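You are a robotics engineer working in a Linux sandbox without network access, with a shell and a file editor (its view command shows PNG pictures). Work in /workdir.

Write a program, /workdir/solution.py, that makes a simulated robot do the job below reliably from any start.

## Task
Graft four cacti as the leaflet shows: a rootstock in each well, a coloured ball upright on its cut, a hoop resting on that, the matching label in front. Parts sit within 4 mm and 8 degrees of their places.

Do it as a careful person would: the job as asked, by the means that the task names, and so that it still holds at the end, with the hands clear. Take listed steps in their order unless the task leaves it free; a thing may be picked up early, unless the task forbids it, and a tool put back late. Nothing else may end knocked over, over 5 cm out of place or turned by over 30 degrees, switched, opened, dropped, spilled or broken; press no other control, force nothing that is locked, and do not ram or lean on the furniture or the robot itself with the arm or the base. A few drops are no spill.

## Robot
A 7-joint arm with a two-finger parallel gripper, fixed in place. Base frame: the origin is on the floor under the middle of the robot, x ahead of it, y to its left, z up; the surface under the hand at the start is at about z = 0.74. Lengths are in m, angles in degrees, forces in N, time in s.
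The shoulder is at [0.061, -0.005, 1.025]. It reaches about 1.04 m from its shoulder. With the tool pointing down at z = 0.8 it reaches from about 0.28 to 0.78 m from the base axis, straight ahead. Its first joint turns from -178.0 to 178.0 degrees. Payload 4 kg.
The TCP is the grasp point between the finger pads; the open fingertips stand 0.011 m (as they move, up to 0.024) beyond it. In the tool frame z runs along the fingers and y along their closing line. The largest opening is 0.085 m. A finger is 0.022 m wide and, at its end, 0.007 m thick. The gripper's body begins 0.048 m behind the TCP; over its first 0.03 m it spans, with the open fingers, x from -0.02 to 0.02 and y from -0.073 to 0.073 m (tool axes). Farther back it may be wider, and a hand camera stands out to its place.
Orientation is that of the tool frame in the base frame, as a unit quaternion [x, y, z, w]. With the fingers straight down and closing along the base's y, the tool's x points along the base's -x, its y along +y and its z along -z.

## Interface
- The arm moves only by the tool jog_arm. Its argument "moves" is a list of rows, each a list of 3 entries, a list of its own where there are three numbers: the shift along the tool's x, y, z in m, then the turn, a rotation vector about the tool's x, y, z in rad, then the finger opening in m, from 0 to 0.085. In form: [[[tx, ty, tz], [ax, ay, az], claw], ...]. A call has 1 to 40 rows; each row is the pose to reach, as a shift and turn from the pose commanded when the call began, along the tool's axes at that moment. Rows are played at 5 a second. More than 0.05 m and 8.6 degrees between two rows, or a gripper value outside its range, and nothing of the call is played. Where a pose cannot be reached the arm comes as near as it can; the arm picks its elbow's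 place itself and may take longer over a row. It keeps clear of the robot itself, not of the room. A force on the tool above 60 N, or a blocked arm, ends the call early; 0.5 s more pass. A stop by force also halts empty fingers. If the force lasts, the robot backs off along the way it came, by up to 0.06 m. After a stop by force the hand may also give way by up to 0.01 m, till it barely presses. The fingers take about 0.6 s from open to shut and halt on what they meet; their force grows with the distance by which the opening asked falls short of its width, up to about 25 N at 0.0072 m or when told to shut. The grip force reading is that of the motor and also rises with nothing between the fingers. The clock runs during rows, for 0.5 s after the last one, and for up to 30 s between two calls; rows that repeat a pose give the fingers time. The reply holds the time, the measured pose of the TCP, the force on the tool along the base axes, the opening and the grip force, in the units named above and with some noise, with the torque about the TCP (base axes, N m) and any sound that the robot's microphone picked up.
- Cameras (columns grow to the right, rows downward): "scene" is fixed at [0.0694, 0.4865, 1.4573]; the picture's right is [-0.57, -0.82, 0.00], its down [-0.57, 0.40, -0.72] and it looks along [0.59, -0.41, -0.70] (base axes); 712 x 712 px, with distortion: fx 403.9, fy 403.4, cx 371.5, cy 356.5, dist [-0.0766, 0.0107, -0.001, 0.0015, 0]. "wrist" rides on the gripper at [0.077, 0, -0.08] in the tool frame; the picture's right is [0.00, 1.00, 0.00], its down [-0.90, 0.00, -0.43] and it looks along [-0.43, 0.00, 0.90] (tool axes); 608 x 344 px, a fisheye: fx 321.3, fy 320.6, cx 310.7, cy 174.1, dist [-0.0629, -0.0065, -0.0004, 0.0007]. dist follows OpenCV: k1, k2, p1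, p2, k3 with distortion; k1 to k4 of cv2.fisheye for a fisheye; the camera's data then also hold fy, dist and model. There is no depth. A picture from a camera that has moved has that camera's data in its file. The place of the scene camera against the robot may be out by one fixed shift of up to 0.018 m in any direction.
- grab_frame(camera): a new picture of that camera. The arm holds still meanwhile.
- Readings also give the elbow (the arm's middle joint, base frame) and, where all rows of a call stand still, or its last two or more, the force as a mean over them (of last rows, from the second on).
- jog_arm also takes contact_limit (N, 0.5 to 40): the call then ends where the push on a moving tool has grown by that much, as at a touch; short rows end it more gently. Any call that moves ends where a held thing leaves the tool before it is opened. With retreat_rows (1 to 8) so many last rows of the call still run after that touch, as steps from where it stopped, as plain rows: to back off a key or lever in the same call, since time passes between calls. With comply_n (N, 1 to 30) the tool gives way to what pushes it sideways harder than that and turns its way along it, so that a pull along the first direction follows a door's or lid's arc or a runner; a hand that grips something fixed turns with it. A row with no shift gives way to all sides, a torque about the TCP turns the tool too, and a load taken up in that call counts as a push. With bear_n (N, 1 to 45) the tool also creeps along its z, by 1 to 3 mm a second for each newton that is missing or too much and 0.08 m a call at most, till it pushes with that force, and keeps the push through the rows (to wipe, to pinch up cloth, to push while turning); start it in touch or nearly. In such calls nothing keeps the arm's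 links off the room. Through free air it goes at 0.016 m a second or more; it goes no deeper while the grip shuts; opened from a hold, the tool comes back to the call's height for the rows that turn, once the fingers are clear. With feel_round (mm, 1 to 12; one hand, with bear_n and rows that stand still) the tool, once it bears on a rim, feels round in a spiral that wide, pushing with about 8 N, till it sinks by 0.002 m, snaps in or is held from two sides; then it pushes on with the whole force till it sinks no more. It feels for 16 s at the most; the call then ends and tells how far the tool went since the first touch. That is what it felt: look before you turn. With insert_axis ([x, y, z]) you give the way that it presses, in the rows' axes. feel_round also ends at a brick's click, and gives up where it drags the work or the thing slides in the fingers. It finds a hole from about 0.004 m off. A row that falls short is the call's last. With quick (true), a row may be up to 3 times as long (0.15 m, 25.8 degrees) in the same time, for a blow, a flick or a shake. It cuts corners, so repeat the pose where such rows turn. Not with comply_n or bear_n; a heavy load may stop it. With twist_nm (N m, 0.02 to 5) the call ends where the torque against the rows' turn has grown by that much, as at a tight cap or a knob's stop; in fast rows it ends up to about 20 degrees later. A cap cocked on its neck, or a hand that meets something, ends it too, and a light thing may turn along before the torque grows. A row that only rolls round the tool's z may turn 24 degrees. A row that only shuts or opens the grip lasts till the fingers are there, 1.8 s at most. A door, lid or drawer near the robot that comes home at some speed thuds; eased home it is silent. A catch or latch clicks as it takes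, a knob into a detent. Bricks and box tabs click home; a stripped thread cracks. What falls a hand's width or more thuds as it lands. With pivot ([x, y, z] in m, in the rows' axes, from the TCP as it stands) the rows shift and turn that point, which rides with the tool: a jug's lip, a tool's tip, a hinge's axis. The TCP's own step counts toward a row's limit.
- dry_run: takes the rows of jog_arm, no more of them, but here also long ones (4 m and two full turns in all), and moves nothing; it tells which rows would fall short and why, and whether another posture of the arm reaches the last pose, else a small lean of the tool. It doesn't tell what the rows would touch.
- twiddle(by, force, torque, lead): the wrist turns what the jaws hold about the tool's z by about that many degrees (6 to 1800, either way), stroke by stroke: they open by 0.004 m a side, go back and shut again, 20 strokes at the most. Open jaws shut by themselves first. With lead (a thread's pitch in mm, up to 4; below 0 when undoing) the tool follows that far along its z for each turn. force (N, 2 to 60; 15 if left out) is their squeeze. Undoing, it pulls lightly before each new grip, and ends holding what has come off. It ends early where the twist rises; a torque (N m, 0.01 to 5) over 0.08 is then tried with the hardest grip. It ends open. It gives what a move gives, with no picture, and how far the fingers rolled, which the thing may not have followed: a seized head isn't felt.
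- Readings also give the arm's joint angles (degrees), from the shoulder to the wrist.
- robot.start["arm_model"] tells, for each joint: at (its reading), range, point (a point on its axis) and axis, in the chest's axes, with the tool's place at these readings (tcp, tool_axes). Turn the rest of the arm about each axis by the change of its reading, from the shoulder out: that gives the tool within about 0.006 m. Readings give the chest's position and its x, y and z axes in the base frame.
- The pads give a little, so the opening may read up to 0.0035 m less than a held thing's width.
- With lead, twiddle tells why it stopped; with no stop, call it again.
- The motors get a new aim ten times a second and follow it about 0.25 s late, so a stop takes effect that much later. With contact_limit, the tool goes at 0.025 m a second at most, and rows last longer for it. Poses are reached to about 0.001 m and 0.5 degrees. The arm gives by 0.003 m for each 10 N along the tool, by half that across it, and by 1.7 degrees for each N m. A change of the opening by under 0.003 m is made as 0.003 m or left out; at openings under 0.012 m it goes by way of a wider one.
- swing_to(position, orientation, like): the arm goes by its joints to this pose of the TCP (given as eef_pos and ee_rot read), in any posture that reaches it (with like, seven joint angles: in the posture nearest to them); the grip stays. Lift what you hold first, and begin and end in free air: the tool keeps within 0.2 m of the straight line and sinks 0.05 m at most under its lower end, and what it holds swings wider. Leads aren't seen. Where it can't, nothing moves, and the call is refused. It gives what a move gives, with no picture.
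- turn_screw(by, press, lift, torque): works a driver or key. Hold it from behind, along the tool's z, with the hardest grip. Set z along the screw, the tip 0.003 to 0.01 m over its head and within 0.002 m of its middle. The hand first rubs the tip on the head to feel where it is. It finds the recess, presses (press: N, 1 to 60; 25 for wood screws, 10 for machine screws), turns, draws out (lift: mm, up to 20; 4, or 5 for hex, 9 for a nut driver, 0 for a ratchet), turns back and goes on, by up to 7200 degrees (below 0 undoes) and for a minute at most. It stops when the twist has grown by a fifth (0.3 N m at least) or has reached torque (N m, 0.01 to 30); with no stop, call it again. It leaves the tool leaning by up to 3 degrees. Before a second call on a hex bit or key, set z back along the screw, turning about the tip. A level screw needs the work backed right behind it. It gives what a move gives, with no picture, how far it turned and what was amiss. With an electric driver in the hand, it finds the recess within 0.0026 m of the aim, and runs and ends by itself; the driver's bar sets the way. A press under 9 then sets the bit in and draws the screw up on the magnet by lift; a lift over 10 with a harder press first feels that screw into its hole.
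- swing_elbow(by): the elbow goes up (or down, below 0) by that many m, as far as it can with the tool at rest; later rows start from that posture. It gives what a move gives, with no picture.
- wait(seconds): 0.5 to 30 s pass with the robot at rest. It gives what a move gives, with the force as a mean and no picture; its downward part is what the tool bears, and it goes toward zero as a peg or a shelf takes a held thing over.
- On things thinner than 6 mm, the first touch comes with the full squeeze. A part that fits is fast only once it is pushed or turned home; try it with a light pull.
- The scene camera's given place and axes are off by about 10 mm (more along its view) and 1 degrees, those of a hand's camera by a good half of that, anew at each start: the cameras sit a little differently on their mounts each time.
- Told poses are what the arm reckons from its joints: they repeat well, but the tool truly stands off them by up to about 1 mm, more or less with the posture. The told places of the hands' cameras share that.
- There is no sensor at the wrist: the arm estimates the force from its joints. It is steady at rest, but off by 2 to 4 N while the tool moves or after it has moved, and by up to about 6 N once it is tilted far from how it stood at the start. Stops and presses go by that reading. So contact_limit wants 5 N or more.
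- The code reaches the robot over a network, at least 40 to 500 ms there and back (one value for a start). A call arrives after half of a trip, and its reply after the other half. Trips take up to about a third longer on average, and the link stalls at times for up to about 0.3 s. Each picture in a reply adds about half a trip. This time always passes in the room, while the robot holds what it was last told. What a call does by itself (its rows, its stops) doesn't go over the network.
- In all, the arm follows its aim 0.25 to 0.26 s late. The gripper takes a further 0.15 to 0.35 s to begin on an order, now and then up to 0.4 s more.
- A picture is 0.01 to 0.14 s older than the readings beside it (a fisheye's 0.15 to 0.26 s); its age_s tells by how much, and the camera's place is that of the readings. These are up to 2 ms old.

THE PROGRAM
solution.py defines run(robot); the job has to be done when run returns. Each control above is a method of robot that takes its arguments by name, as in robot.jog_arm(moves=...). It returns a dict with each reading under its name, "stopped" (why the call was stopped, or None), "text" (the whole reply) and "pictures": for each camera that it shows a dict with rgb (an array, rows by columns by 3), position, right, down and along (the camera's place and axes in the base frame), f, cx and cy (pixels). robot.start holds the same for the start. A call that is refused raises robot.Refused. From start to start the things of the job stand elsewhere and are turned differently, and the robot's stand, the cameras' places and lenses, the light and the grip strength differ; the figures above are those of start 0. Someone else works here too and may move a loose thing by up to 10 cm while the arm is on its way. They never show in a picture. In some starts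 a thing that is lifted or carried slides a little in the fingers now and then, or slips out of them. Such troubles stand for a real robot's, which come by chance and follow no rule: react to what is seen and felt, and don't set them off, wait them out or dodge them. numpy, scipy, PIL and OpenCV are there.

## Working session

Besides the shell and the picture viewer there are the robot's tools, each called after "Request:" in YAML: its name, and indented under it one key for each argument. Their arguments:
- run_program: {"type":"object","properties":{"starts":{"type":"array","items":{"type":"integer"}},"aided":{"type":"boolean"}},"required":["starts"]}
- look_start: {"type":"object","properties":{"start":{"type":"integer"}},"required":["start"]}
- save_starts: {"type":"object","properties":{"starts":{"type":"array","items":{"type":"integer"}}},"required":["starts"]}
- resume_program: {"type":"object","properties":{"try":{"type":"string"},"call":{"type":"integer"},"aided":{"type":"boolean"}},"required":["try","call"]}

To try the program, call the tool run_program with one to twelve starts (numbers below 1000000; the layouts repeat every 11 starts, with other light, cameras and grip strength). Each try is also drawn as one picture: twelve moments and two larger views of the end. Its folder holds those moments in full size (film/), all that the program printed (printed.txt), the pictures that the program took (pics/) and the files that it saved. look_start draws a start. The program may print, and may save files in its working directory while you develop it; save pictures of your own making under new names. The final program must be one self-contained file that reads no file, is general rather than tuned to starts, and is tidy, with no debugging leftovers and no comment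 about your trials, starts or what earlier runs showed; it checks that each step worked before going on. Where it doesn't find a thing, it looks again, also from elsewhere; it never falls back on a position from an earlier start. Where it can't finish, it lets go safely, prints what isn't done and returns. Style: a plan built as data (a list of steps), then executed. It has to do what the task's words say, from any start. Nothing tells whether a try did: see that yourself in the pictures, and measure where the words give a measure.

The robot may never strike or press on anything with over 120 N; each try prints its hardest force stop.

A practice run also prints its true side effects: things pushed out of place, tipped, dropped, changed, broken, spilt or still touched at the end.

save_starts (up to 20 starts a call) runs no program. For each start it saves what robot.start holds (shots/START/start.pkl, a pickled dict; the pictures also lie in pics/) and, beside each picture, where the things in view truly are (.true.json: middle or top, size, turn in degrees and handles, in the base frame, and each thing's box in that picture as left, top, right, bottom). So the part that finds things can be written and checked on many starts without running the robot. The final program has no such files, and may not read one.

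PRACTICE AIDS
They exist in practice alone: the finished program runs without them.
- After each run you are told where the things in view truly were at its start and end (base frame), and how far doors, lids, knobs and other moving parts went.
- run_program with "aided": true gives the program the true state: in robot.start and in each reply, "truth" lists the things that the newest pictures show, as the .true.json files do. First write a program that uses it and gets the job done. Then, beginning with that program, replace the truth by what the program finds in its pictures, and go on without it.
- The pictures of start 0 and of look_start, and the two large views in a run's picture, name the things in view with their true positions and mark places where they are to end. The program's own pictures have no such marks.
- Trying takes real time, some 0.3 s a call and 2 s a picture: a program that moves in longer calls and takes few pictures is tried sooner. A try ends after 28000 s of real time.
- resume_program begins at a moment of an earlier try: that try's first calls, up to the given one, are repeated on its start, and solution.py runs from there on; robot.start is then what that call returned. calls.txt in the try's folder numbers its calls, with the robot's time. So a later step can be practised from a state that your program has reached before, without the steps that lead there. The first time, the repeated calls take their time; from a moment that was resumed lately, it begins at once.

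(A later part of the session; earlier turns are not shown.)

```bash
cd /workdir && cat src/00_head.py src/60_bench.py
```

```text
"""Graft a row of four cacti: rootstocks, balls, hoops and labels, in the leaflet's order.

Lengths are in m and angles in degrees. The frames of the block and the rack have
x towards the back of the table, y to the left along the row and z as in the base frame.
"""
from collections import Counter
from contextlib import suppress
from copy import copy
from dataclasses import dataclass, replace
from functools import cached_property, lru_cache, partial
from itertools import product

import cv2
import numpy as np
from scipy import ndimage
from scipy.optimize import least_squares
from scipy.spatial import ConvexHull
from scipy.spatial.transform import Rotation

ORDER = ("red", "yellow", "pink", "orange")  # the leaflet's row, from left to right
UP = np.array([0.0, 0.0, 1.0])
TABLE = 0.74
LEG_X = 0.038
LEGS = (-LEG_X, LEG_X)
LEG_RADIUS = 0.002


# ---------------------------------------------------------------- the bench

TRAVEL_HEIGHTS = (0.94, 0.92, 0.90)

# Hand poses in the block's frame, as x, y, z, heading and tilt.
HOME = (-0.02, 0.0, 1.0, 20, 0)
CALIBRATION_LOOKS = [(0.0, 0.0, 0.87, 15, 5), (-0.02, 0.0, 0.88, 90, 0),
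                     (-0.04, 0.0, 0.87, 180, 0), (-0.02, 0.02, 0.89, 270, 10),
                     (-0.02, 0.0, 0.93, 120, -15), (-0.02, -0.02, 0.93, 10, 20)]


class Bench:
    """The robot, and what it knows about its camera and the things on the table."""

    def __init__(self, robot):
        self.robot = robot
        self.arm = Arm(robot)
        self.mount, self.balance = np.zeros(6), np.ones(3)
        self.boards = {}
        self.seated = {}
        self.loose = []
        self.missed_grips = Counter()

    @property
    def block(self):
        return self.boards[BLOCK]

    @property
    def fixtures(self):
        return [Thing(board, frame) for board, frame in self.boards.items()]

    @property
    def parts(self):
        return [*self.seated.values(), *self.loose]

    def forget(self, *things):
        self.seated = {step: thing for step, thing in self.seated.items() if thing not in things}
        self.loose = [thing for thing in self.loose if thing not in things]

    def pose(self, x, y, z, heading, tilt, board=BLOCK):
        return Pose(self.boards[board].world([x, y, z]), self.boards[board].yaw + heading, tilt)

    def picture(self, camera="wrist"):
        return self.robot.grab_frame(camera=camera)["pictures"][camera]

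    def look(self):
        return View(self.picture(), self.mount, self.balance, self.fixtures)

    def looks(self, poses, beyond=25):
        """Views from each of the poses that the arm can reach."""
        for pose in filter(self.arm.reaches, poses):
            self.travel(pose, WIDE_OPEN, beyond)
            yield self.look()

    def block_sightings(self):
        """Pictures that may show the block, the handiest first."""
        yield self.picture("scene")
        yield self.picture()
        for bearing in (-15, -55, 25, -90, 60):
            self.arm.swing(Pose(turn("z", bearing) @ [0.5, 0, 1.05], bearing + 20, 10))
            yield self.picture()

    def find_block(self):
        """Find the block, and calibrate the hand camera on it."""
        for picture in self.block_sightings():
            self.boards[BLOCK] = spot_block(View(picture))
            if self.block and self.arm.reaches(self.pose(*HOME)):
                self.arm.swing(self.pose(*HOME))
                views = [self.look()]
                rough = spot_block(views[0])
                self.boards[BLOCK] = rough and refine_board(views[0], BLOCK, rough, 0.015, 6)
                if self.block:
                    break
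        else:
            raise Trouble("the block is not found")
        for station in CALIBRATION_LOOKS:
            if self.arm.reaches(self.pose(*station)):
                self.arm.move(self.pose(*station), beyond=0)
                views.append(self.look())
        self.mount, self.boards[BLOCK] = calibrate(views, self.block)
        self.balance = white_balance(views, self.block)

    def rooms(self, points):
        """How near the points come to the table and to each thing on it."""
        return np.array([min(points[:, 2].min() - TABLE, Shape.NEAR),
                         *(thing.distance(points) for thing in self.fixtures + self.parts)])

    def overhang(self, points, work):
        """How far the points reach behind the block and the work, where the leaflet may lean."""
        x, _, z = self.block.local(points).T
        foot = max(0.10, self.block.local(work)[0] + 0.03)
        return max(np.max(x - foot - 0.55 * (z - TABLE)), 0.0)

    def cost(self, pose, tool_points):
        """How cramped and awkward a pose is; infinite if the hand can't come down to it."""
        above = pose.raised_to(max(pose.place[2] + 0.06, TRAVEL_HEIGHTS[-1]))
        if not (self.arm.reaches(pose) and self.arm.reaches(above)):
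            return np.inf
        points = pose.frame.world(tool_points)
        rooms, twist = self.rooms(points), self.arm.twist(pose)
        if rooms.min() < -0.002 or any(self.rooms(points + z * UP).min() < -0.002 for z in (0.025, 0.05)):
            return np.inf
        return (np.sum(np.maximum(0.004 - rooms, 0) + 0.3 * (Shape.NEAR - rooms))
                + 0.2 * self.overhang(points, pose.place) + 2e-6 * pose.tilt ** 2 + 1e-5 * abs(twist % 360 - 90))

    def vantage(self, target, camera):
        """A pose that puts the camera at a place with the target in its view, or None."""
        def suits(pose):
            x, y, z = (target - camera) @ pose.axes
            return (5 < azimuth([z, -x]) < 33 and abs(azimuth([z, y])) < 32 and self.arm.reaches(pose)
                    and 10 < self.arm.twist(pose) % 360 < 340
                    and not self.overhang(pose.frame.world(hand_points(WIDE_OPEN, 0)), target))

        poses = (Pose.bringing(CAMERA, camera, self.block.yaw + heading, tilt)
                 for heading in (60, 30, 90, 0, 120, -30, 150, 180, -60, 210)
                 for tilt in (10, 0, 20, -10, 30, 40))
        return next(filter(suits, poses), None)

    def looks_round(self, target):
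        """Views of a place from above and from four sides, as far as the arm reaches."""
        outward = turn("z", azimuth(target))
        ring = np.array([[-0.12, -0.12, 0], [-0.12, 0.12, 0], [0, 0, 0], [0.09, 0.09, 0], [0.09, -0.09, 0]])
        for back in (0.0, -0.05, 0.05, -0.1, 0.1, 0.15, 0.2, 0.25):
            cameras = at_height(target, 1.02) + (ring - [back, 0, 0]) @ outward.T
            poses = [pose for camera in cameras if (pose := self.vantage(target, camera))]
            if len(poses) >= 4:
                return list(self.looks(poses, beyond=0))
        return []

    def looks_close(self, target):
        """Views of a place from four sides, from as near as there is room."""
        poses = []
        for heading in azimuth(target) + np.array([30, 120, 210, 300]):
            rising = [Pose(target + z * UP, heading) for z in (0.04, 0.06, 0.09, 0.13)]
            poses += [pose for pose in rising if self.cost(pose.shifted(-0.008 * UP),
                                                           hand_points(WIDE_OPEN, 0.008)) < np.inf][:1]
        return list(self.looks(poses, beyond=0))

    def above(self, pose):
        """The pose, raised till the hand is clear of all that stands on the table."""
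        raised = [pose.raised_to(max(z, pose.place[2])) for z in TRAVEL_HEIGHTS]
        return next(filter(self.arm.reaches, raised), raised[-1])

    def travel(self, goal, opening, beyond=0):
        """Take the empty hand up, across and down to a pose."""
        arm = self.arm
        if arm.pose.place[2] < self.above(arm.pose).place[2] - 0.002:
            with suppress(OutOfReach):
                arm.move(self.above(arm.pose))
        if arm.is_cramped:
            note('  !! cramped', arm.reading['joint angles'])  # DEV
            arm.swing(self.pose(*HOME))
        arm.opening = opening
        arm.move(self.above(goal), goal, beyond=beyond)

    def carry(self, goal, corners):
        """Take the held part round corners (x, y in the block's frame) to a pose, as low as is safe."""
        here, load = self.arm.pose, self.arm.load
        part = load.held.world(load.part.shape.points)

        def room(hand):
            sagging = hand.world(part) - load.part.slide * UP
            return self.rooms(np.concatenate([hand.world(load.hand), sagging])).min()

        enough = min(0.003, room(goal.frame) - 0.002)
        for lift in load.part.hover + np.arange(0, 0.2, 0.006):
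            first = here.shifted(lift * UP)
            last = goal.raised_to(max(goal.place[2], first.place[2]))
            way = [pose.raised_to(first.place[2]).shifted(
                       at_height(self.block.world([*corner, 0]) - pose.frame.world(load.held.place), 0))
                   for corner, pose in zip(corners, np.repeat([first, last], len(corners) // 2))]
            way += [pose.raised_to(last.place[2]) for pose in way[-1:]]
            if all(room(hand) > enough for hand in self.arm.path(first, [*way, last], 0.05)[0]):
                break
        note('  carry lift', lift, first, last)  # DEV
        self.arm.move(first, speed=0.05)
        self.arm.move(*way, last, goal, speed=0.12)
```

```bash
cd /workdir && cat src/70_parts.py
```

```text
# ---------------------------------------------------------------- the parts

LANE = -0.145  # parts travel along this line, over the bare table in front of the boards
SQUARE = 0.05  # fingers that close along a part's length by less than this can bring it upright
LEVELS = np.array([TABLE, RACK.top, BLOCK.top])
LEVEL_SHIFTS = (0.02, 0.02, 0, 0, 0, 0)
SEATED = (0.003, 0.003, 0.001, 0, 0, 0)
ANY_WAY = (0.01, 0.01, 0.01, 15, 15, 15)


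@dataclass(frozen=True)
class Grip:
    """The pose in which a part is taken, its frame in the hand, and the points of both that meet."""
    part: object
    pose: Pose
    held: Frame
    point: np.ndarray
    tool_point: np.ndarray
    width: float
    grazing: bool = False

    @property
    def opening(self):
        return min(self.width + 2 * self.part.gap, WIDE_OPEN)

    @property
    def hand(self):
        return hand_points(self.width, (self.opening - self.width) / 2)

    @property
    def is_square(self):
        return abs(self.held.axes[1, 2]) < SQUARE

    @property
    def doubt(self):
        """The cost of a grip that is shallow, at a poor point, or awkward to bring upright."""
        return (0.008 * self.grazing + self.part.doubt(self.point)
                + 2e-6 * self.is_square * self.upright_tilt ** 2)

    def setting(self, seat, heading, tilt):
        """The pose that puts the part's foot where it is when it stands at `seat`."""
        foot = -self.part.foot * UP
        return Pose.bringing(self.held.world(foot), seat.world(foot), heading, tilt)

    @property
    def upright_tilt(self):
        """The hand's tilt at which the part is upright."""
        x, _, z = self.held.axes[:, 2]
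        return azimuth([-z, -x])

    def standing(self, seat, spin):
        """The pose that stands the part at `seat`, turned by `spin`."""
        yaw = Pose(np.zeros(3), 0, self.upright_tilt).frame.carrying(self.held).yaw
        return self.setting(seat, seat.yaw + spin - yaw, self.upright_tilt)

    def laying(self, place, direction):
        """The pose that lays the part on the table at `place`, with its top towards `direction`."""
        side = np.sign(self.upright_tilt - self.pose.tilt)
        tilt = self.upright_tilt - side * self.part.lying_lean
        return self.resting(place, Pose(place, direction + 90 - 90 * side, tilt))

    def resting(self, place, pose):
        """The pose, shifted till the part rests on the table at `place`."""
        lying = pose.frame.carrying(self.held)
        lowest = lying.world(self.part.shape.points)[:, 2].min()
        return pose.shifted(place - at_height(lying.world(self.part.middle), lowest))


@dataclass(frozen=True)
class Part:
    """A kind of part, drawn with z up about the point where it is gripped.

    That point is `foot` above its lower end and, when seated, `height` above the board, into
    which the part then reaches by `depth`. It may sag by `slide` in the fingers, which open by
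    `gap` on either side of it and are shut by `squeeze` beyond its width.
    """
    colour: str = ""

    most_lean = 8

    def __str__(self):
        return f"{self.colour} {type(self).__name__.lower()}".strip()

    @property
    def paint(self):
        return COLOURS[self.colour]

    @property
    def probes(self):
        return [(self.paint, np.concatenate([filling(solid) for solid in self.shape.coloured]))]

    @property
    def middle(self):
        return (self.shape.low + self.shape.high) / 2

    @property
    def hover(self):
        return self.depth + self.slide + 0.004

    def seat(self, board, frame, index):
        return frame.nudged([0, board.row[index], board.top + self.height, 0, 0, 0])

    def shows(self, view, frame):
        """The share of the part's core that has its colour in the picture, or 0 if another prevails."""
        points = filling(self.shape.coloured[0]) if self.colour else self.probes[0][1]
        core = frame.world(0.7 * points + 0.3 * points.mean(0))
        own, *rivals = (view.hits(view.painted(paint), core).mean()
                        for paint in (self.probes[0][0], *(COLOURS.values() if self.colour else ())))
        return own * (own >= max(rivals, default=0))

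    def fit(self, views, guess, freedom, others=()):
        """The part's frame from its outline, or None if that is not seen near the guess."""
        frame, support, _ = fit_outline(views, self, guess, freedom, others)
        note('   fit', self, len(views), frame, support, 'moved', (frame.place - guess.place) * 1000, truly(self, frame))  # DEV
        return frame if support > self.least_support else None

    def sits(self, views, seat, slack, others=()):
        """The part's frame if the views show it at its seat, and else None."""
        if max(self.shows(view, seat) for view in views) < 0.2:
            return None
        frame = self.fit(views, seat, SEATED, others)
        return frame if frame and np.linalg.norm(frame.place - seat.place) < self.play + slack else None

    def spot(self, view, block, others):
        """The frames of such parts that the view shows standing on the table, the clearest first."""
        return []

    def make_out(self, views, around, others):
        """The frame of a part that is somewhere near `around` in any attitude, or None."""
        rough = rough_frame(views, self.probes, around, others)
        seats = [self.seat(board.kind, board.frame, index)
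                 for board in views[0].boards for index in range(len(ORDER))]
        guesses = [*(rough.nudged([0, 0, 0, 0, 0, spin]) for spin in (0, 60, 120)),
                   *(seat for seat in seats if apart(seat.place, rough.place) < 0.025)]
        fits = [fit_outline(views, self, guess, ANY_WAY, others) for guess in guesses]
        note('   fits', fits)  # DEV
        return self.fit(views, max(fits, key=lambda fit: fit[2])[0], ANY_WAY, others)

    def scrutinise(self, bench, views, frame):
        """The frame of a part that has been made out, after a closer look if that is needed."""
        return frame

    def confirm(self, view, thing):
        """The thing's frame if a closer view still shows it, and else None."""
        return thing.frame

    def can_stand(self, grip):
        """Can the part be stood up from this grip?"""
        return grip.is_square

    def doubt(self, point):
        """The cost of gripping the part at this point."""
        return 0.0

    def grip(self, frame, point, tool_point, width, heading, tilt, grazing=False):
        pose = Pose.bringing(tool_point, frame.world(point), heading, tilt)
        return Grip(self, pose, frame.within(pose.frame), point, tool_point, width, grazing)

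    def fallen_grips(self, frame):
        """Grips on the part's handles: the points and widths that suit a direction of closing."""
        headings = azimuth(frame.axes[:, 2]) + np.arange(0, 360, 30)
        return [grip for heading in headings
                for handle in self.handles(abs(turn("z", heading)[:, 1] @ frame.axes))
                for tilt in range(-55, 56, 5) for grip in self.holds(frame, *handle, heading, tilt)]

    def corners(self, start, end):
        """The way between two frames, all given in the block's frame."""
        return [(min(x, LANE), y) for x, y, _ in (start.place, end.place)]


class Plant(Part):
    """A round part that stands free on the table."""
    spins = range(0, 360, 15)

    def spot(self, view, block, others):
        paint, points = self.probes[0]
        z, found = TABLE + self.foot, []
        for place in patches(view, view.painted(paint) * view.clear_of(others),
                             z + points[:, 2].mean(), (0.02, 0.02), block):
            frame, support, _ = fit_outline([view], self, Frame.upright(*place[:2], 0, z), LEVEL_SHIFTS)
            if support > self.least_support + 0.15 and self.shows(view, frame) > 0.4:
                found.append((support, frame))
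        return [frame for _, frame in sorted(found, key=lambda pair: -pair[0])]

    def confirm(self, view, thing):
        frame = (thing.stands and self.fit([view], thing.frame, LEVEL_SHIFTS)) or thing.frame
        note('   shows', self.shows(view, frame))  # DEV
        return frame if self.shows(view, frame) > 0.45 and apart(frame.place, thing.frame.place) < 0.008 else None

    def standing_grips(self, frame):
        return [self.grip(frame, np.zeros(3), pad_point(self.width, tilt, self.slide), self.width,
                          heading, tilt)
                for heading, tilt in product(range(0, 360, 10), self.tilts)]

    def holds(self, frame, point, width, heading, tilt):
        yield self.grip(frame, point, [0, 0, fingertip(width) - 0.6 * self.slide], width, heading, tilt)

    def put_in(self, bench, board, index):
        """Lower the held part on to its seat."""
        arm = bench.arm
        frame = refine_board(bench.look(), board, bench.boards[board], least=3) or bench.boards[board]
        note('  board', (frame.place - bench.boards[board].place) * 1000, truly(self, arm.hand.carrying(arm.load.held)))  # DEV
        goal = arm.load.setting(self.seat(board, frame, index), arm.pose.heading, arm.pose.tilt)
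        arm.move(goal.shifted(self.hover * UP), speed=0.04)
        met = (arm.feel_to(goal.shifted(self.slide * UP), 0.015)
               or arm.feel_to(goal.shifted(-0.007 * UP), 0.005, 5))
        note('  met', met, (arm.hand.place - goal.place) * 1000)  # DEV
        if not met or arm.hand.place[2] > goal.place[2] + self.slide:
            raise Trouble("it does not come to rest on its seat")


class Rootstock(Plant):
    CACTUS = lathe((0.0, 0.017), (0.045, 0.017), sides=12)
    shape = Shape((lathe((-0.045, 0.0198), (0.0, 0.0247)), lathe((-0.003, 0.0247), (0.0, 0.0247))),
                  (CACTUS,))
    paint, least_support = CLAY, 0.35
    probes = [(GREEN, filling(CACTUS * [0.6, 0.6, 0.7] + 0.005 * UP)),
              (CLAY, lathe(*((z, 0.023 + 0.1 * z) for z in (-0.04, -0.027, -0.014, -0.002)), sides=12))]
    foot, height, depth, play, lying_lean = 0.045, 0.019, 0.026, 0.004, 84
    width, slide, gap, squeeze = 0.050, 0.016, 0.008, 0.006
    tilts = (0, 10, 20, 26, 32, 40, -10, -20, -26, -32, -40)

    def handles(self, closing):
        return [(np.zeros(3), self.width)] if closing[2] < SQUARE else []

    def corners(self, start, end):
        return []


class Ball(Plant):
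    CRESTS = lathe(*(0.015 * turn("z", angle)[:2, 0] for angle in range(30, 151, 20)), sides=8)
    SPINES = lathe((-0.0052, 0.0153), (0.0, 0.0163), (0.0052, 0.0153), (0.0102, 0.0122), sides=8)
    shape = Shape((lathe((-0.011, 0.0100), (-0.006, 0.0135), (-0.002, 0.0147), (0.002, 0.0151),
                         (0.006, 0.0145), (0.011, 0.0118), (0.015, 0.0065)),))
    least_support, most_lean = 0.55, 25
    foot, height, depth, play, lying_lean = 0.011, 0.075, 0.0, 0.003, 88
    width, slide, gap, squeeze = 0.030, 0.009, 0.007, 0.005
    tilts = (0, 10, 20, 30, -10, -20, -30)

    def handles(self, closing):
        return [(np.zeros(3), self.width if closing[2] < 0.75 else 0.028)]

    def scrutinise(self, bench, views, frame):
        """Only its spines tell which way up a ball is: the top has one more ring of them."""
        middle = frame.world(self.middle)
        aligned = align_ball(bench.looks_close(middle) or views, middle, self.CRESTS, self.SPINES)
        return aligned.nudged([*-self.middle, 0, 0, 0])


class Peg(Part):
    """A part that stands only in the holes of a board."""
    SEARCH = [(0, 0), *sorted(product(range(-3, 4), range(-2, 3)), key=np.linalg.norm)[:23]]
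    spins = (0, 180)
    squeeze = 0.014

    def holds(self, frame, point, width, heading, tilt):
        heights = frame.world(point)[2] - LEVELS
        for depth in set(np.minimum(0.8 * heights[heights > 0], 0.011)):
            yield self.grip(frame, point, pad_point(width, tilt, depth), width, heading, tilt,
                            grazing=depth < 0.003)

    def flattened(self, frame, face, height, within):
        """The frame, made level if the part all but lies on that face, that high above the ground."""
        normal = frame.axes @ face
        slope = np.degrees(np.cross(normal, UP)) * np.sign(normal[2])
        for level in LEVELS + height:
            if abs(frame.place[2] - level) < 0.003 and np.linalg.norm(slope) < within:
                return Frame(at_height(frame.place, level), rotation(slope) @ frame.axes)
        return frame

    def settle(self, bench, board):
        """With the held part's foot on the board, learn how far it has sagged in the fingers."""
        arm = bench.arm
        frame = arm.hand.carrying(arm.load.held)
        frame = replace(frame, place=at_height(frame.place, board.top + self.foot))
        note('  settle', (frame.within(arm.hand).place - arm.load.held.place) * 1000)  # DEV
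        arm.load = replace(arm.load, held=frame.within(arm.hand))

    def put_in(self, bench, board, index):
        """Feel the held part into its holes."""
        arm = bench.arm
        for attempt, steps in enumerate(self.SEARCH):
            view = bench.look()
            seen = self.remeasure(view, arm.hand, arm.load)
            arm.load = replace(arm.load, held=seen.within(arm.hand))
            frame = refine_board(view, board, bench.boards[board]) or bench.boards[board]
            note('  board', (frame.place - bench.boards[board].place) * 1000, seen, truly(self, seen))  # DEV
            askew = wrapped(2 * (seen.yaw - frame.yaw)) / 2
            heading, tilt = arm.pose.heading - askew * (abs(askew) > 1), arm.load.upright_tilt
            seat = self.seat(board, frame, index).nudged([*0.003 * np.array(steps), 0, 0, 0, 0])
            goal = arm.load.setting(seat, heading, tilt)
            above = goal.shifted((self.depth + 0.005 if attempt else self.hover) * UP)
            arm.move(above.raised_to(max(above.place[2], arm.pose.place[2])), above, speed=0.04)
            if not arm.feel_to(goal.shifted((self.depth - 0.007) * UP), 0.006):
                break
            note('  !! missed', (arm.hand.place - goal.place) * 1000, arm.reading['wrist_force'])  # DEV
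            arm.move(above, speed=0.04)
            if attempt == 0:
                beside = above.shifted(frame.axes @ self.bare_wood(board))
                arm.move(beside, speed=0.04)
                if arm.feel_to(beside.shifted(-(self.slide + 0.012) * UP), 0.006):
                    self.settle(bench, board)
                arm.move(arm.pose.raised_to(above.place[2]), above, speed=0.04)
        else:
            raise Trouble("it does not find its holes")
        met = arm.feel_to(goal.shifted(0.004 * UP), 0.01)
        if not met and self.press:
            arm.feel_to(goal.shifted(-self.press * UP), 0.004, 5)
        note('  met', met, (arm.hand.place - goal.place) * 1000)  # DEV


class Hoop(Peg):
    shape = Shape((rounded(box((-0.0439, 0.0439), (-0.006, 0.006), (-0.0062, 0.004)), 0.0019),),
                  (lathe((-0.013, 0.011), (-0.007, 0.011), sides=12),
                   *(lathe((-0.130, LEG_RADIUS), (0.0, LEG_RADIUS), sides=6) + [x, 0, 0]
                     for x in LEGS)))
    paint, least_support = BLUE, 0.45
    foot, height, depth, play, lying_lean = 0.130, 0.104, 0.026, 0.010, 90
    width, slide, gap, press = 0.016, 0.022, 0.009, 0.004

    def rolled(self, frame, rolls):
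        return [frame.nudged([0, aside, 0, roll, 0, 0]) for roll in rolls for aside in (-0.0005, 0, 0.0005)]

    def make_out(self, views, around, others):
        """The bar is fitted by its outline, and the legs are then sought all round it."""
        frame = rough_frame(views, self.probes, around, others)
        all_round = np.arange(0, 360, 0.7)
        for rolls in ([0], [0], [0], all_round, all_round, np.arange(-5, 5, 0.2)):
            frame, support, _ = fit_outline(views, self, frame, (0.01, 0.01, 0.01, 0, 15, 15), others)
            frame = align_legs(views, self.rolled(frame, rolls), LEGS, (0.014, 0.095),
                               bands=[np.linspace(-1, 1, 5)])
            if abs(frame.axes[2, 0]) < 0.05 and min(abs(frame.place[2] - self.foot - LEVELS)) < 0.003:
                frame = Frame(frame.place, turn("z", frame.yaw))
            note('   fit', self, len(views), frame, support)  # DEV
        return self.flattened(frame, [0, 1, 0], 0.011, 4.5) if support > self.least_support else None

    def confirm(self, view, thing):
        """The open fingers only just span a fallen hoop's legs, so these are measured once more."""
        if thing.stands:
            return thing.frame
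        hoops = [thing.frame.nudged([x, y, 0, 0, spin, 0], -0.06 * UP) for spin in range(-2, 3)
                 for x, y in product(np.linspace(-0.004, 0.004, 33), np.linspace(-0.003, 0.003, 7))]
        aside = thing.frame.local(align_legs([view], hoops, LEGS, (0.02, 0.10)).world(-0.06 * UP))[0]
        return thing.frame.nudged([aside, 0, 0, 0, 0, 0])

    def can_stand(self, grip):
        """Held by its legs, a hoop shifts in the fingers, so the camera has to see its bar."""
        by_legs = grip.point[2] < -0.01
        return grip.width == self.width or (by_legs and grip.is_square and grip.upright_tilt < 0)

    def doubt(self, point):
        x, _, z = point
        return 0.01 * (x != 0) + 6 * (z + 0.058) ** 2

    def remeasure(self, view, hand, grip):
        """Between the pads a hoop can roll about its bar, or swing about the place of a leg grip."""
        frame = hand.carrying(grip.held)
        if grip.width == self.width:
            seen = self.fit([view], frame, (0.01, 0.01, 0, 0, 0, 5)) or frame
            rolls, legs = np.linspace(-7, 7, 71), [-LEG_X]
        else:
            rolling, pitching, _ = abs(grip.held.axes[1])
            seen = self.fit([view], frame, (0.01, 0.01, 0.005, 0, 5 * pitching, 5)) or frame
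            _, y, z = seen.local(hand.world(grip.tool_point))
            legs_show = abs(seen.local(view.place)[1]) > 0.016
            rolls = rolling * azimuth([-z, y]) + legs_show * np.linspace(-3.6, 3.6, 37)
            legs = [x for x in LEGS if x != grip.point[0]]
        return align_legs([view], self.rolled(seen, rolls), legs, (0.014 - grip.point[2] / 2, 0.124))

    def bar_grip(self, frame, tilt):
        """The grip on the bar just in front of the pad."""
        lean = np.radians(tilt)
        ahead = 0.012 + 0.012 * np.tan(lean) + FINGER_HALF / np.cos(lean)
        return self.grip(frame, [-ahead, 0, 0], [0, 0, 0.007], self.width, frame.yaw, tilt)

    def standing_grips(self, frame):
        return [self.bar_grip(frame, tilt) for tilt in range(10, 45, 3)]

    def handles(self, closing):
        """Both legs, one leg, or the bar beside the pad."""
        x, y, z = closing
        downs = (-0.035, -0.05, -0.065, -0.08, -0.095) if z < SQUARE else ()
        if x > 0.995:
            yield from (([0, 0, down], 2 * (LEG_X + LEG_RADIUS)) for down in downs)
        yield from (([leg, 0, down], 2 * LEG_RADIUS) for leg in LEGS for down in downs)
        if max(y, z) > 0.9:
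            yield from (([side, 0, -0.0015], 0.015) for side in (-0.024, 0.024))

    def bare_wood(self, board):
        return [0, -0.04 if board is BLOCK else 0.01, 0]

    def settle(self, bench, board):
        """Let a hoop that is held by its bar level itself on its two feet, and grip it anew."""
        arm = bench.arm
        super().settle(bench, board)
        if arm.load.width == self.width:
            frame, tilt, arm.load = arm.hand.carrying(arm.load.held), arm.load.pose.tilt, None
            arm.set_fingers(0.026)
            seen = self.fit([bench.look()], frame, LEVEL_SHIFTS) or frame
            frame = Frame.upright(*frame.world([frame.local(seen.place)[0], 0, -self.foot])[:2],
                                  frame.yaw, frame.place[2])
            grip = self.bar_grip(frame, tilt)
            arm.move(grip.pose, speed=0.01)
            close_on(bench, grip)

    def corners(self, start, end):
        """An upright hoop leaves and enters the row between the plants or beside the block."""
        if max(start.lean, end.lean) > self.most_lean:
            return super().corners(start, end)
        (x0, y0, _), (x1, y1, _) = start.place, end.place
        way, limit = np.sign(y1 - y0), BLOCK.half_length + 0.03
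        out, back = np.clip([y0 + 0.04 * way, y1 - 0.04 * way], -limit, limit)
        return [(x0, out), (LANE, out), (LANE, back), (x1, back)] if (back - out) * way > 0.05 else []


class Label(Peg):
    shape = Shape((box((-0.001, 0.001), (-0.017, 0.017), (-0.012, 0.012)),
                   box((-0.001, 0.001), (-0.006, 0.006), (-0.051, -0.012))))
    least_support = 0.4
    foot, height, depth, play, lying_lean = 0.052, 0.032, 0.020, 0.004, 90
    slide, gap, press = 0.020, 0.0055, 0.0

    def seat(self, board, frame, index):
        return super().seat(board, frame, index).nudged([board.slot_x, 0, 0, 0, 0, 0])

    def make_out(self, views, around, others):
        frame = super().make_out(views, around, others)
        return frame and self.flattened(frame, [1, 0, 0], 0.001, 8)

    def remeasure(self, view, hand, grip):
        """The camera sees a held label edge on, which tells nothing."""
        return hand.carrying(grip.held)

    def standing_grips(self, frame):
        """By its faces, with the hand leaning so that it fits between two hoops."""
        return [self.grip(frame, [0, 0.012, -0.008], [0, 0, fingertip(0)], 0.002, frame.yaw - 90, 19)]

    def handles(self, closing):
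        """The head or the stake by its faces or its edges, or the whole by its ends."""
        x, y, z = closing
        if z < SQUARE:
            yield from (([0, 0, down], 0.002 if x > 0.8 else y * width)
                        for down, width in ((0.0, 0.034), (-0.035, 0.012)))
        if z > 0.97:
            yield [0, 0, -0.02], 0.063 * z

    def bare_wood(self, board):
        return [-0.008, 0, 0]
```

```bash
cd /workdir && cat src/50_arm.py; cat dev/hook.py; cat dev/inj.sh; cat dev/build.sh; cat dev/ed.py
```

```text
# ---------------------------------------------------------------- the arm

FINGER_HALF = 0.011
WIDE_OPEN = 0.085
CAMERA = np.array([0.077, 0.0, -0.08])


def fingertip(opening):
    """How far the fingers reach beyond the TCP."""
    return np.interp(opening, [0.013, 0.03, 0.05, 0.07, 0.085],
                     [0.0244, 0.0237, 0.0213, 0.0163, 0.0111])


def pad_point(width, tilt, depth):
    """The tool point amid the pads that lies `depth` above their lowest corner."""
    sin, cos = abs(np.sin(np.radians(tilt))) + 1e-9, np.cos(np.radians(tilt))
    inward = min(depth / sin / 2, FINGER_HALF)
    return np.array([np.sign(tilt) * (FINGER_HALF - inward), 0,
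                     fingertip(width) - (depth - inward * sin) / cos])


@lru_cache(maxsize=None)
def hand_points(width, gap):
    """Tool points that fill the hand, and the room that its fingers need to open by `gap`."""
    inner, outer, tip = width / 2 + 0.002, width / 2 + gap, fingertip(width)
    boxes = [(0.004, (-FINGER_HALF, FINGER_HALF), (inner, outer + 0.012), (tip - 0.036, tip)),
             (0.006, (-0.014, 0.014), (inner, outer + 0.030), (tip - 0.060, tip - 0.036)),
             (0.008, (-0.022, 0.022), (0.0, 0.075), (-0.080, -0.046)),
             (0.012, (-0.043, 0.043), (0.0, 0.045), (-0.200, -0.080)),
             (0.010, (-0.066, -0.043), (0.0, 0.024), (-0.126, -0.078)),
             (0.010, (0.060, 0.104), (0.0, 0.022), (-0.124, -0.074)),
             (0.012, (0.043, 0.092), (0.0, 0.049), (-0.184, -0.144))]
    points = np.concatenate([box(*(np.linspace(low, high, 2 + int((high - low) / spacing))
                                   for low, high in sides)) for spacing, *sides in boxes])
    return np.concatenate([points, points * [1, -1, 1]])


class Arm:
    """Moves the hand through poses, and keeps track of its pose and of what it holds."""

    def __init__(self, robot):
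        self.robot = robot
        self.reading = robot.start
        self.opening = min(float(robot.start["opening"]), WIDE_OPEN)
        self.load, self.fell_short = None, False
        model = robot.start["arm_model"]
        joints = np.array([*model["point"], model["tcp"]]) + robot.start["chest position"]
        self.shoulder = at_height(joints[0], joints[1][2])
        self.upper_arm, self.forearm, self.hand_length = np.linalg.norm(
            np.diff(joints[1::2], axis=0), axis=1)
        self.adopt_measured()

    @property
    def hand(self):
        """The tool frame as measured."""
        axes = Rotation.from_quat(self.reading["ee_rot"]).as_matrix()
        return Frame(np.array(self.reading["eef_pos"], float), axes)

    @property
    def is_cramped(self):
        """Has the arm got into a posture from which it can't follow the planned ways?"""
        _, lean, swivel, _, roll, bend, _ = self.reading["joint angles"]
        return self.fell_short or min(lean, bend) < 0 or max(abs(swivel), abs(roll)) > 100

    def adopt_measured(self):
        self.aim, pose = self.hand, Pose.of(self.hand)
        turns = round((self.reading["joint angles"][6] + 180 - self.twist(pose)) / 360)
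        self.pose = replace(pose, heading=pose.heading + 360 * turns)

    def wrist(self, pose):
        """The wrist as seen from the shoulder, with x along the forearm while the elbow is up."""
        place = pose.place - self.hand_length * pose.axes[:, 2] - self.shoulder
        stretch = np.linalg.norm(place)
        cosine = (stretch ** 2 + self.forearm ** 2 - self.upper_arm ** 2) / (2 * stretch * self.forearm)
        dip = np.arccos(np.clip(cosine, -1, 1)) - np.arcsin(place[2] / stretch)
        return Frame(place, turn("z", azimuth(place)) @ turn("y", np.degrees(dip)))

    def twist(self, pose):
        """The angle of the last joint, counted from half a turn before its middle."""
        wrist, (_, closing, along) = self.wrist(pose), pose.axes.T
        forearm, plain = wrist.axes[:, 0], pose.heading - azimuth(wrist.place)
        return plain + wrapped(azimuth([np.cross(forearm, along) @ closing, -forearm @ closing]) - plain)

    def reaches(self, pose):
        """Can the arm take the pose with the elbow ahead of the shoulder and the wrist bent down?"""
        wrist = self.wrist(pose)
        onward, _, upward = pose.axes[:, 2] @ wrist.axes
        elbow = wrist.world([-self.forearm, 0, 0])
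        return (0.29 < np.linalg.norm(wrist.place) < self.upper_arm + self.forearm - 0.014
                and elbow @ unit(at_height(wrist.place, 0)) > 0.03 and upward < -0.15 and onward > -0.28)

    def wound(self, pose, near, beyond=0):
        """The same pose with the heading nearest `near` that the last joint can turn to.

        By swinging out its elbow the arm gets a little `beyond` that joint's stops.
        """
        twist = self.twist(pose)
        twists = [t for t in (twist + 5) % 360 + np.array([-365, -5, 355])
                  if -5 - beyond <= t <= 355 + beyond]
        return replace(pose, heading=min((pose.heading + t - twist for t in twists),
                                         key=lambda heading: abs(heading - near)))

    def swing(self, pose):
        """Go to a pose in free air with the elbow up, from any posture."""
        twist = self.twist(self.wound(pose, 0))
        like = [azimuth(pose.place - self.shoulder), 30, 0, 80, 0, 70, np.clip(twist, 10, 350) - 180]
        with suppress(self.robot.Refused):
            self.reading = self.robot.swing_to(
                position=pose.place.tolist(), like=[float(angle) for angle in like],
                orientation=Rotation.from_matrix(pose.axes).as_quat().tolist())
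        self.fell_short = False
        self.adopt_measured()
        self.move(pose, beyond=0)

    def path(self, here, goals, speed, beyond=25):
        """Frames five to the second along straight, eased legs through the goals, and the last pose."""
        frames = []
        for goal in goals:
            goal = self.wound(goal, here.heading, beyond)
            shift, spin = goal.place - here.place, goal.heading - here.heading
            lean = goal.leaning - here.leaning
            steps = max(np.linalg.norm(shift) / (0.2 * speed), np.linalg.norm([*lean, spin]) / 7.5)
            paces = np.ones(int(np.ceil(steps + 1e-9)))
            if speed > 0.05 and len(paces) > 1:
                paces = np.concatenate([[0.35], paces, [0.35]])
            for s in np.cumsum(paces) / paces.sum():
                upright = Pose(here.place + s * shift, here.heading + s * spin)
                frames.append(Frame(upright.place, rotation(here.leaning + s * lean) @ upright.axes))
            here = goal
        return frames + frames[-1:], here

    def play(self, goals, speed, beyond=25, **options):
        """Go through the goals; returns why the arm stopped early, or None."""
        frames, last = self.path(self.pose, goals, speed, beyond)
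        for first in range(0, len(frames), 40):
            batch = frames[first:first + 40]
            rows = [[row.place.tolist(), np.radians(row.turning).tolist(), self.opening]
                    for row in (frame.within(self.aim) for frame in batch)]
            try:
                self.reading, self.aim = self.robot.jog_arm(moves=rows, **options), batch[-1]
            except self.robot.Refused as refusal:
                self.adopt_measured()
                raise Trouble(f"a move was refused ({refusal})") from refusal
            stopped, miss = self.reading["stopped"], self.hand.within(self.aim)
            if self.load and ("left the tool" in (stopped or "")
                              or self.reading["opening"] < self.opening + 0.001):
                self.load = None
                self.adopt_measured()
                raise Trouble("it slipped out of the fingers")
            if stopped:
                self.adopt_measured()
                return stopped
            if np.linalg.norm(miss.place) > 0.008 or np.linalg.norm(miss.turning) > 2.5:
                note('  miss', miss.place, miss.turning, last, self.twist(last), self.reading['joint angles'])  # DEV
                self.fell_short = True
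                self.adopt_measured()
                raise OutOfReach("a pose is out of reach")
        self.pose = last
        return None

    def move(self, *goals, speed=0.2, beyond=25):
        """Move through free air, and keep the elbow from sinking to one side."""
        stopped = self.play(goals, speed, beyond)
        if stopped:
            raise Trouble(f"the arm was held up ({stopped})")
        if speed > 0.05 and abs(self.reading["joint angles"][2]) > 38:
            with suppress(self.robot.Refused):
                self.reading = self.robot.swing_elbow(by=0.3)
        miss = self.hand.within(self.aim)
        self.aim = self.aim.nudged(0.5 * np.append(miss.place, miss.turning))

    def feel_to(self, goal, speed=0.025, force=6.0):
        """Move gently; tells whether the hand met something on its way."""
        stopped = self.play([goal], speed, contact_limit=force)
        held_back = np.linalg.norm(self.hand.place - goal.place) > 0.0025
        if held_back:
            self.adopt_measured()
        return bool(stopped or held_back)

    def set_fingers(self, opening):
        """Open or shut the fingers; returns the opening that they come to."""
        self.opening = float(np.clip(opening, 0, WIDE_OPEN))
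        self.play([self.pose] * 4, 0.05)
        return self.reading["opening"]

# ---- development hook
import pickle as _pk, traceback as _tb
_out = []
def note(*a):
    if not _out: _out.append(open('out.txt', 'w'))
    with np.printoptions(precision=3, suppress=True, linewidth=200):
        print(*[round(float(x), 4) if isinstance(x, (float, np.floating)) else x for x in a], file=_out[0], flush=True)
Frame.__repr__ = lambda s: 'F(%.4f %.4f %.4f y%.1f l%.1f)' % (*s.place, s.yaw, s.lean)
Pose.__repr__ = lambda s: 'P(%.4f %.4f %.4f h%.1f t%.1f)' % (*s.place, s.heading, s.tilt)
class _Spy:
    def __init__(s, robot):
        s.r = robot; s.start = robot.start; s.Refused = robot.Refused; s.n = 0
        s.f = open('log.pkl', 'wb'); s.dump('start', {}, robot.start); s.calls = open('moves.txt', 'w')
    def dump(s, name, kw, r):
        r = dict(r)
        r['pictures'] = {c: dict(p, rgb=cv2.imencode('.png', np.asarray(p['rgb']))[1].tobytes()) for c, p in (r.get('pictures') or {}).items()}
        if name not in ('grab_frame', 'start'): r.pop('truth', None)
        _pk.dump((name, kw, r), s.f); s.f.flush()
    def __getattr__(s, name):
        def call(**kw):
            r = getattr(s.r, name)(**kw); s.n += 1; s.dump(name, kw, r)
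            if name == 'grab_frame':
                _Spy.truth = r.get('truth'); note('  [pic %d]' % s.n)
            elif 'eef_pos' in r:
                print(s.n, name, r['clock'], r['eef_pos'], r['joint angles'], r['wrist_force'], r['opening'], r['grasp_force'], r.get('heard', ''), (r['stopped'] or '')[:60], file=s.calls, flush=True)
                if r.get('heard') or (r['stopped'] and 'as was asked' not in r['stopped']): note('  [call %d]' % s.n, r.get('heard'), r['stopped'])
            return r
        return call
_Spy.truth = None
def truly(part, frame):
    name, mid = {'Rootstock': ('root', 0), 'Ball': (part.colour + ' cactus', .002), 'Hoop': ('hoop', -.062), 'Label': (part.colour + ' plant', -.02)}[type(part).__name__]
    near = frame.world([0, 0, mid])
    T = [t for t in (_Spy.truth or []) if name in t['name']]
    if not T: return ''
    t = min(T, key=lambda t: np.linalg.norm(np.array(t['centre']) - near))
    return 'TRUE-est %s yaw %s tilt %s' % (np.round((np.array(t['centre']) - near) * 1000, 1), t['yaw'], t['tilt'])
_run = run
def run(robot):
    try: _run(_Spy(robot))
    except Exception: note(_tb.format_exc()); raise
#!/bin/sh
# inj.sh pot ball hoop label most
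cd /workdir && echo "RATE_POT,RATE_BALL,RATE_HOOP,RATE_LABEL,MOST_DROPS=$1,$2,$3,$4,$5" > /tmp/rates.py && dev/build.sh /tmp/rates.py dev/inject.py
#!/bin/sh
# dev build: all sources + hook (+ optional extra files before the hook)
cd /workdir && cat src/*.py "$@" dev/hook.py > solution.py && python3 -c "import solution"
def sub(p,a,b,n=1):
    p=p if '/' in p else __import__('glob').glob('/workdir/src/'+p+'*')[0]
    s=open(p).read(); assert a in s,(p,a); open(p,'w').write(s.replace(a,b) if n==0 else s.replace(a,b,n))
def between(p,a,b,new):
    p=p if '/' in p else __import__('glob').glob('/workdir/src/'+p+'*')[0]
    s=open(p).read(); i=s.index(a); j=s.index(b,i) if b else len(s); open(p,'w').write(s[:i]+new+s[j:])
```

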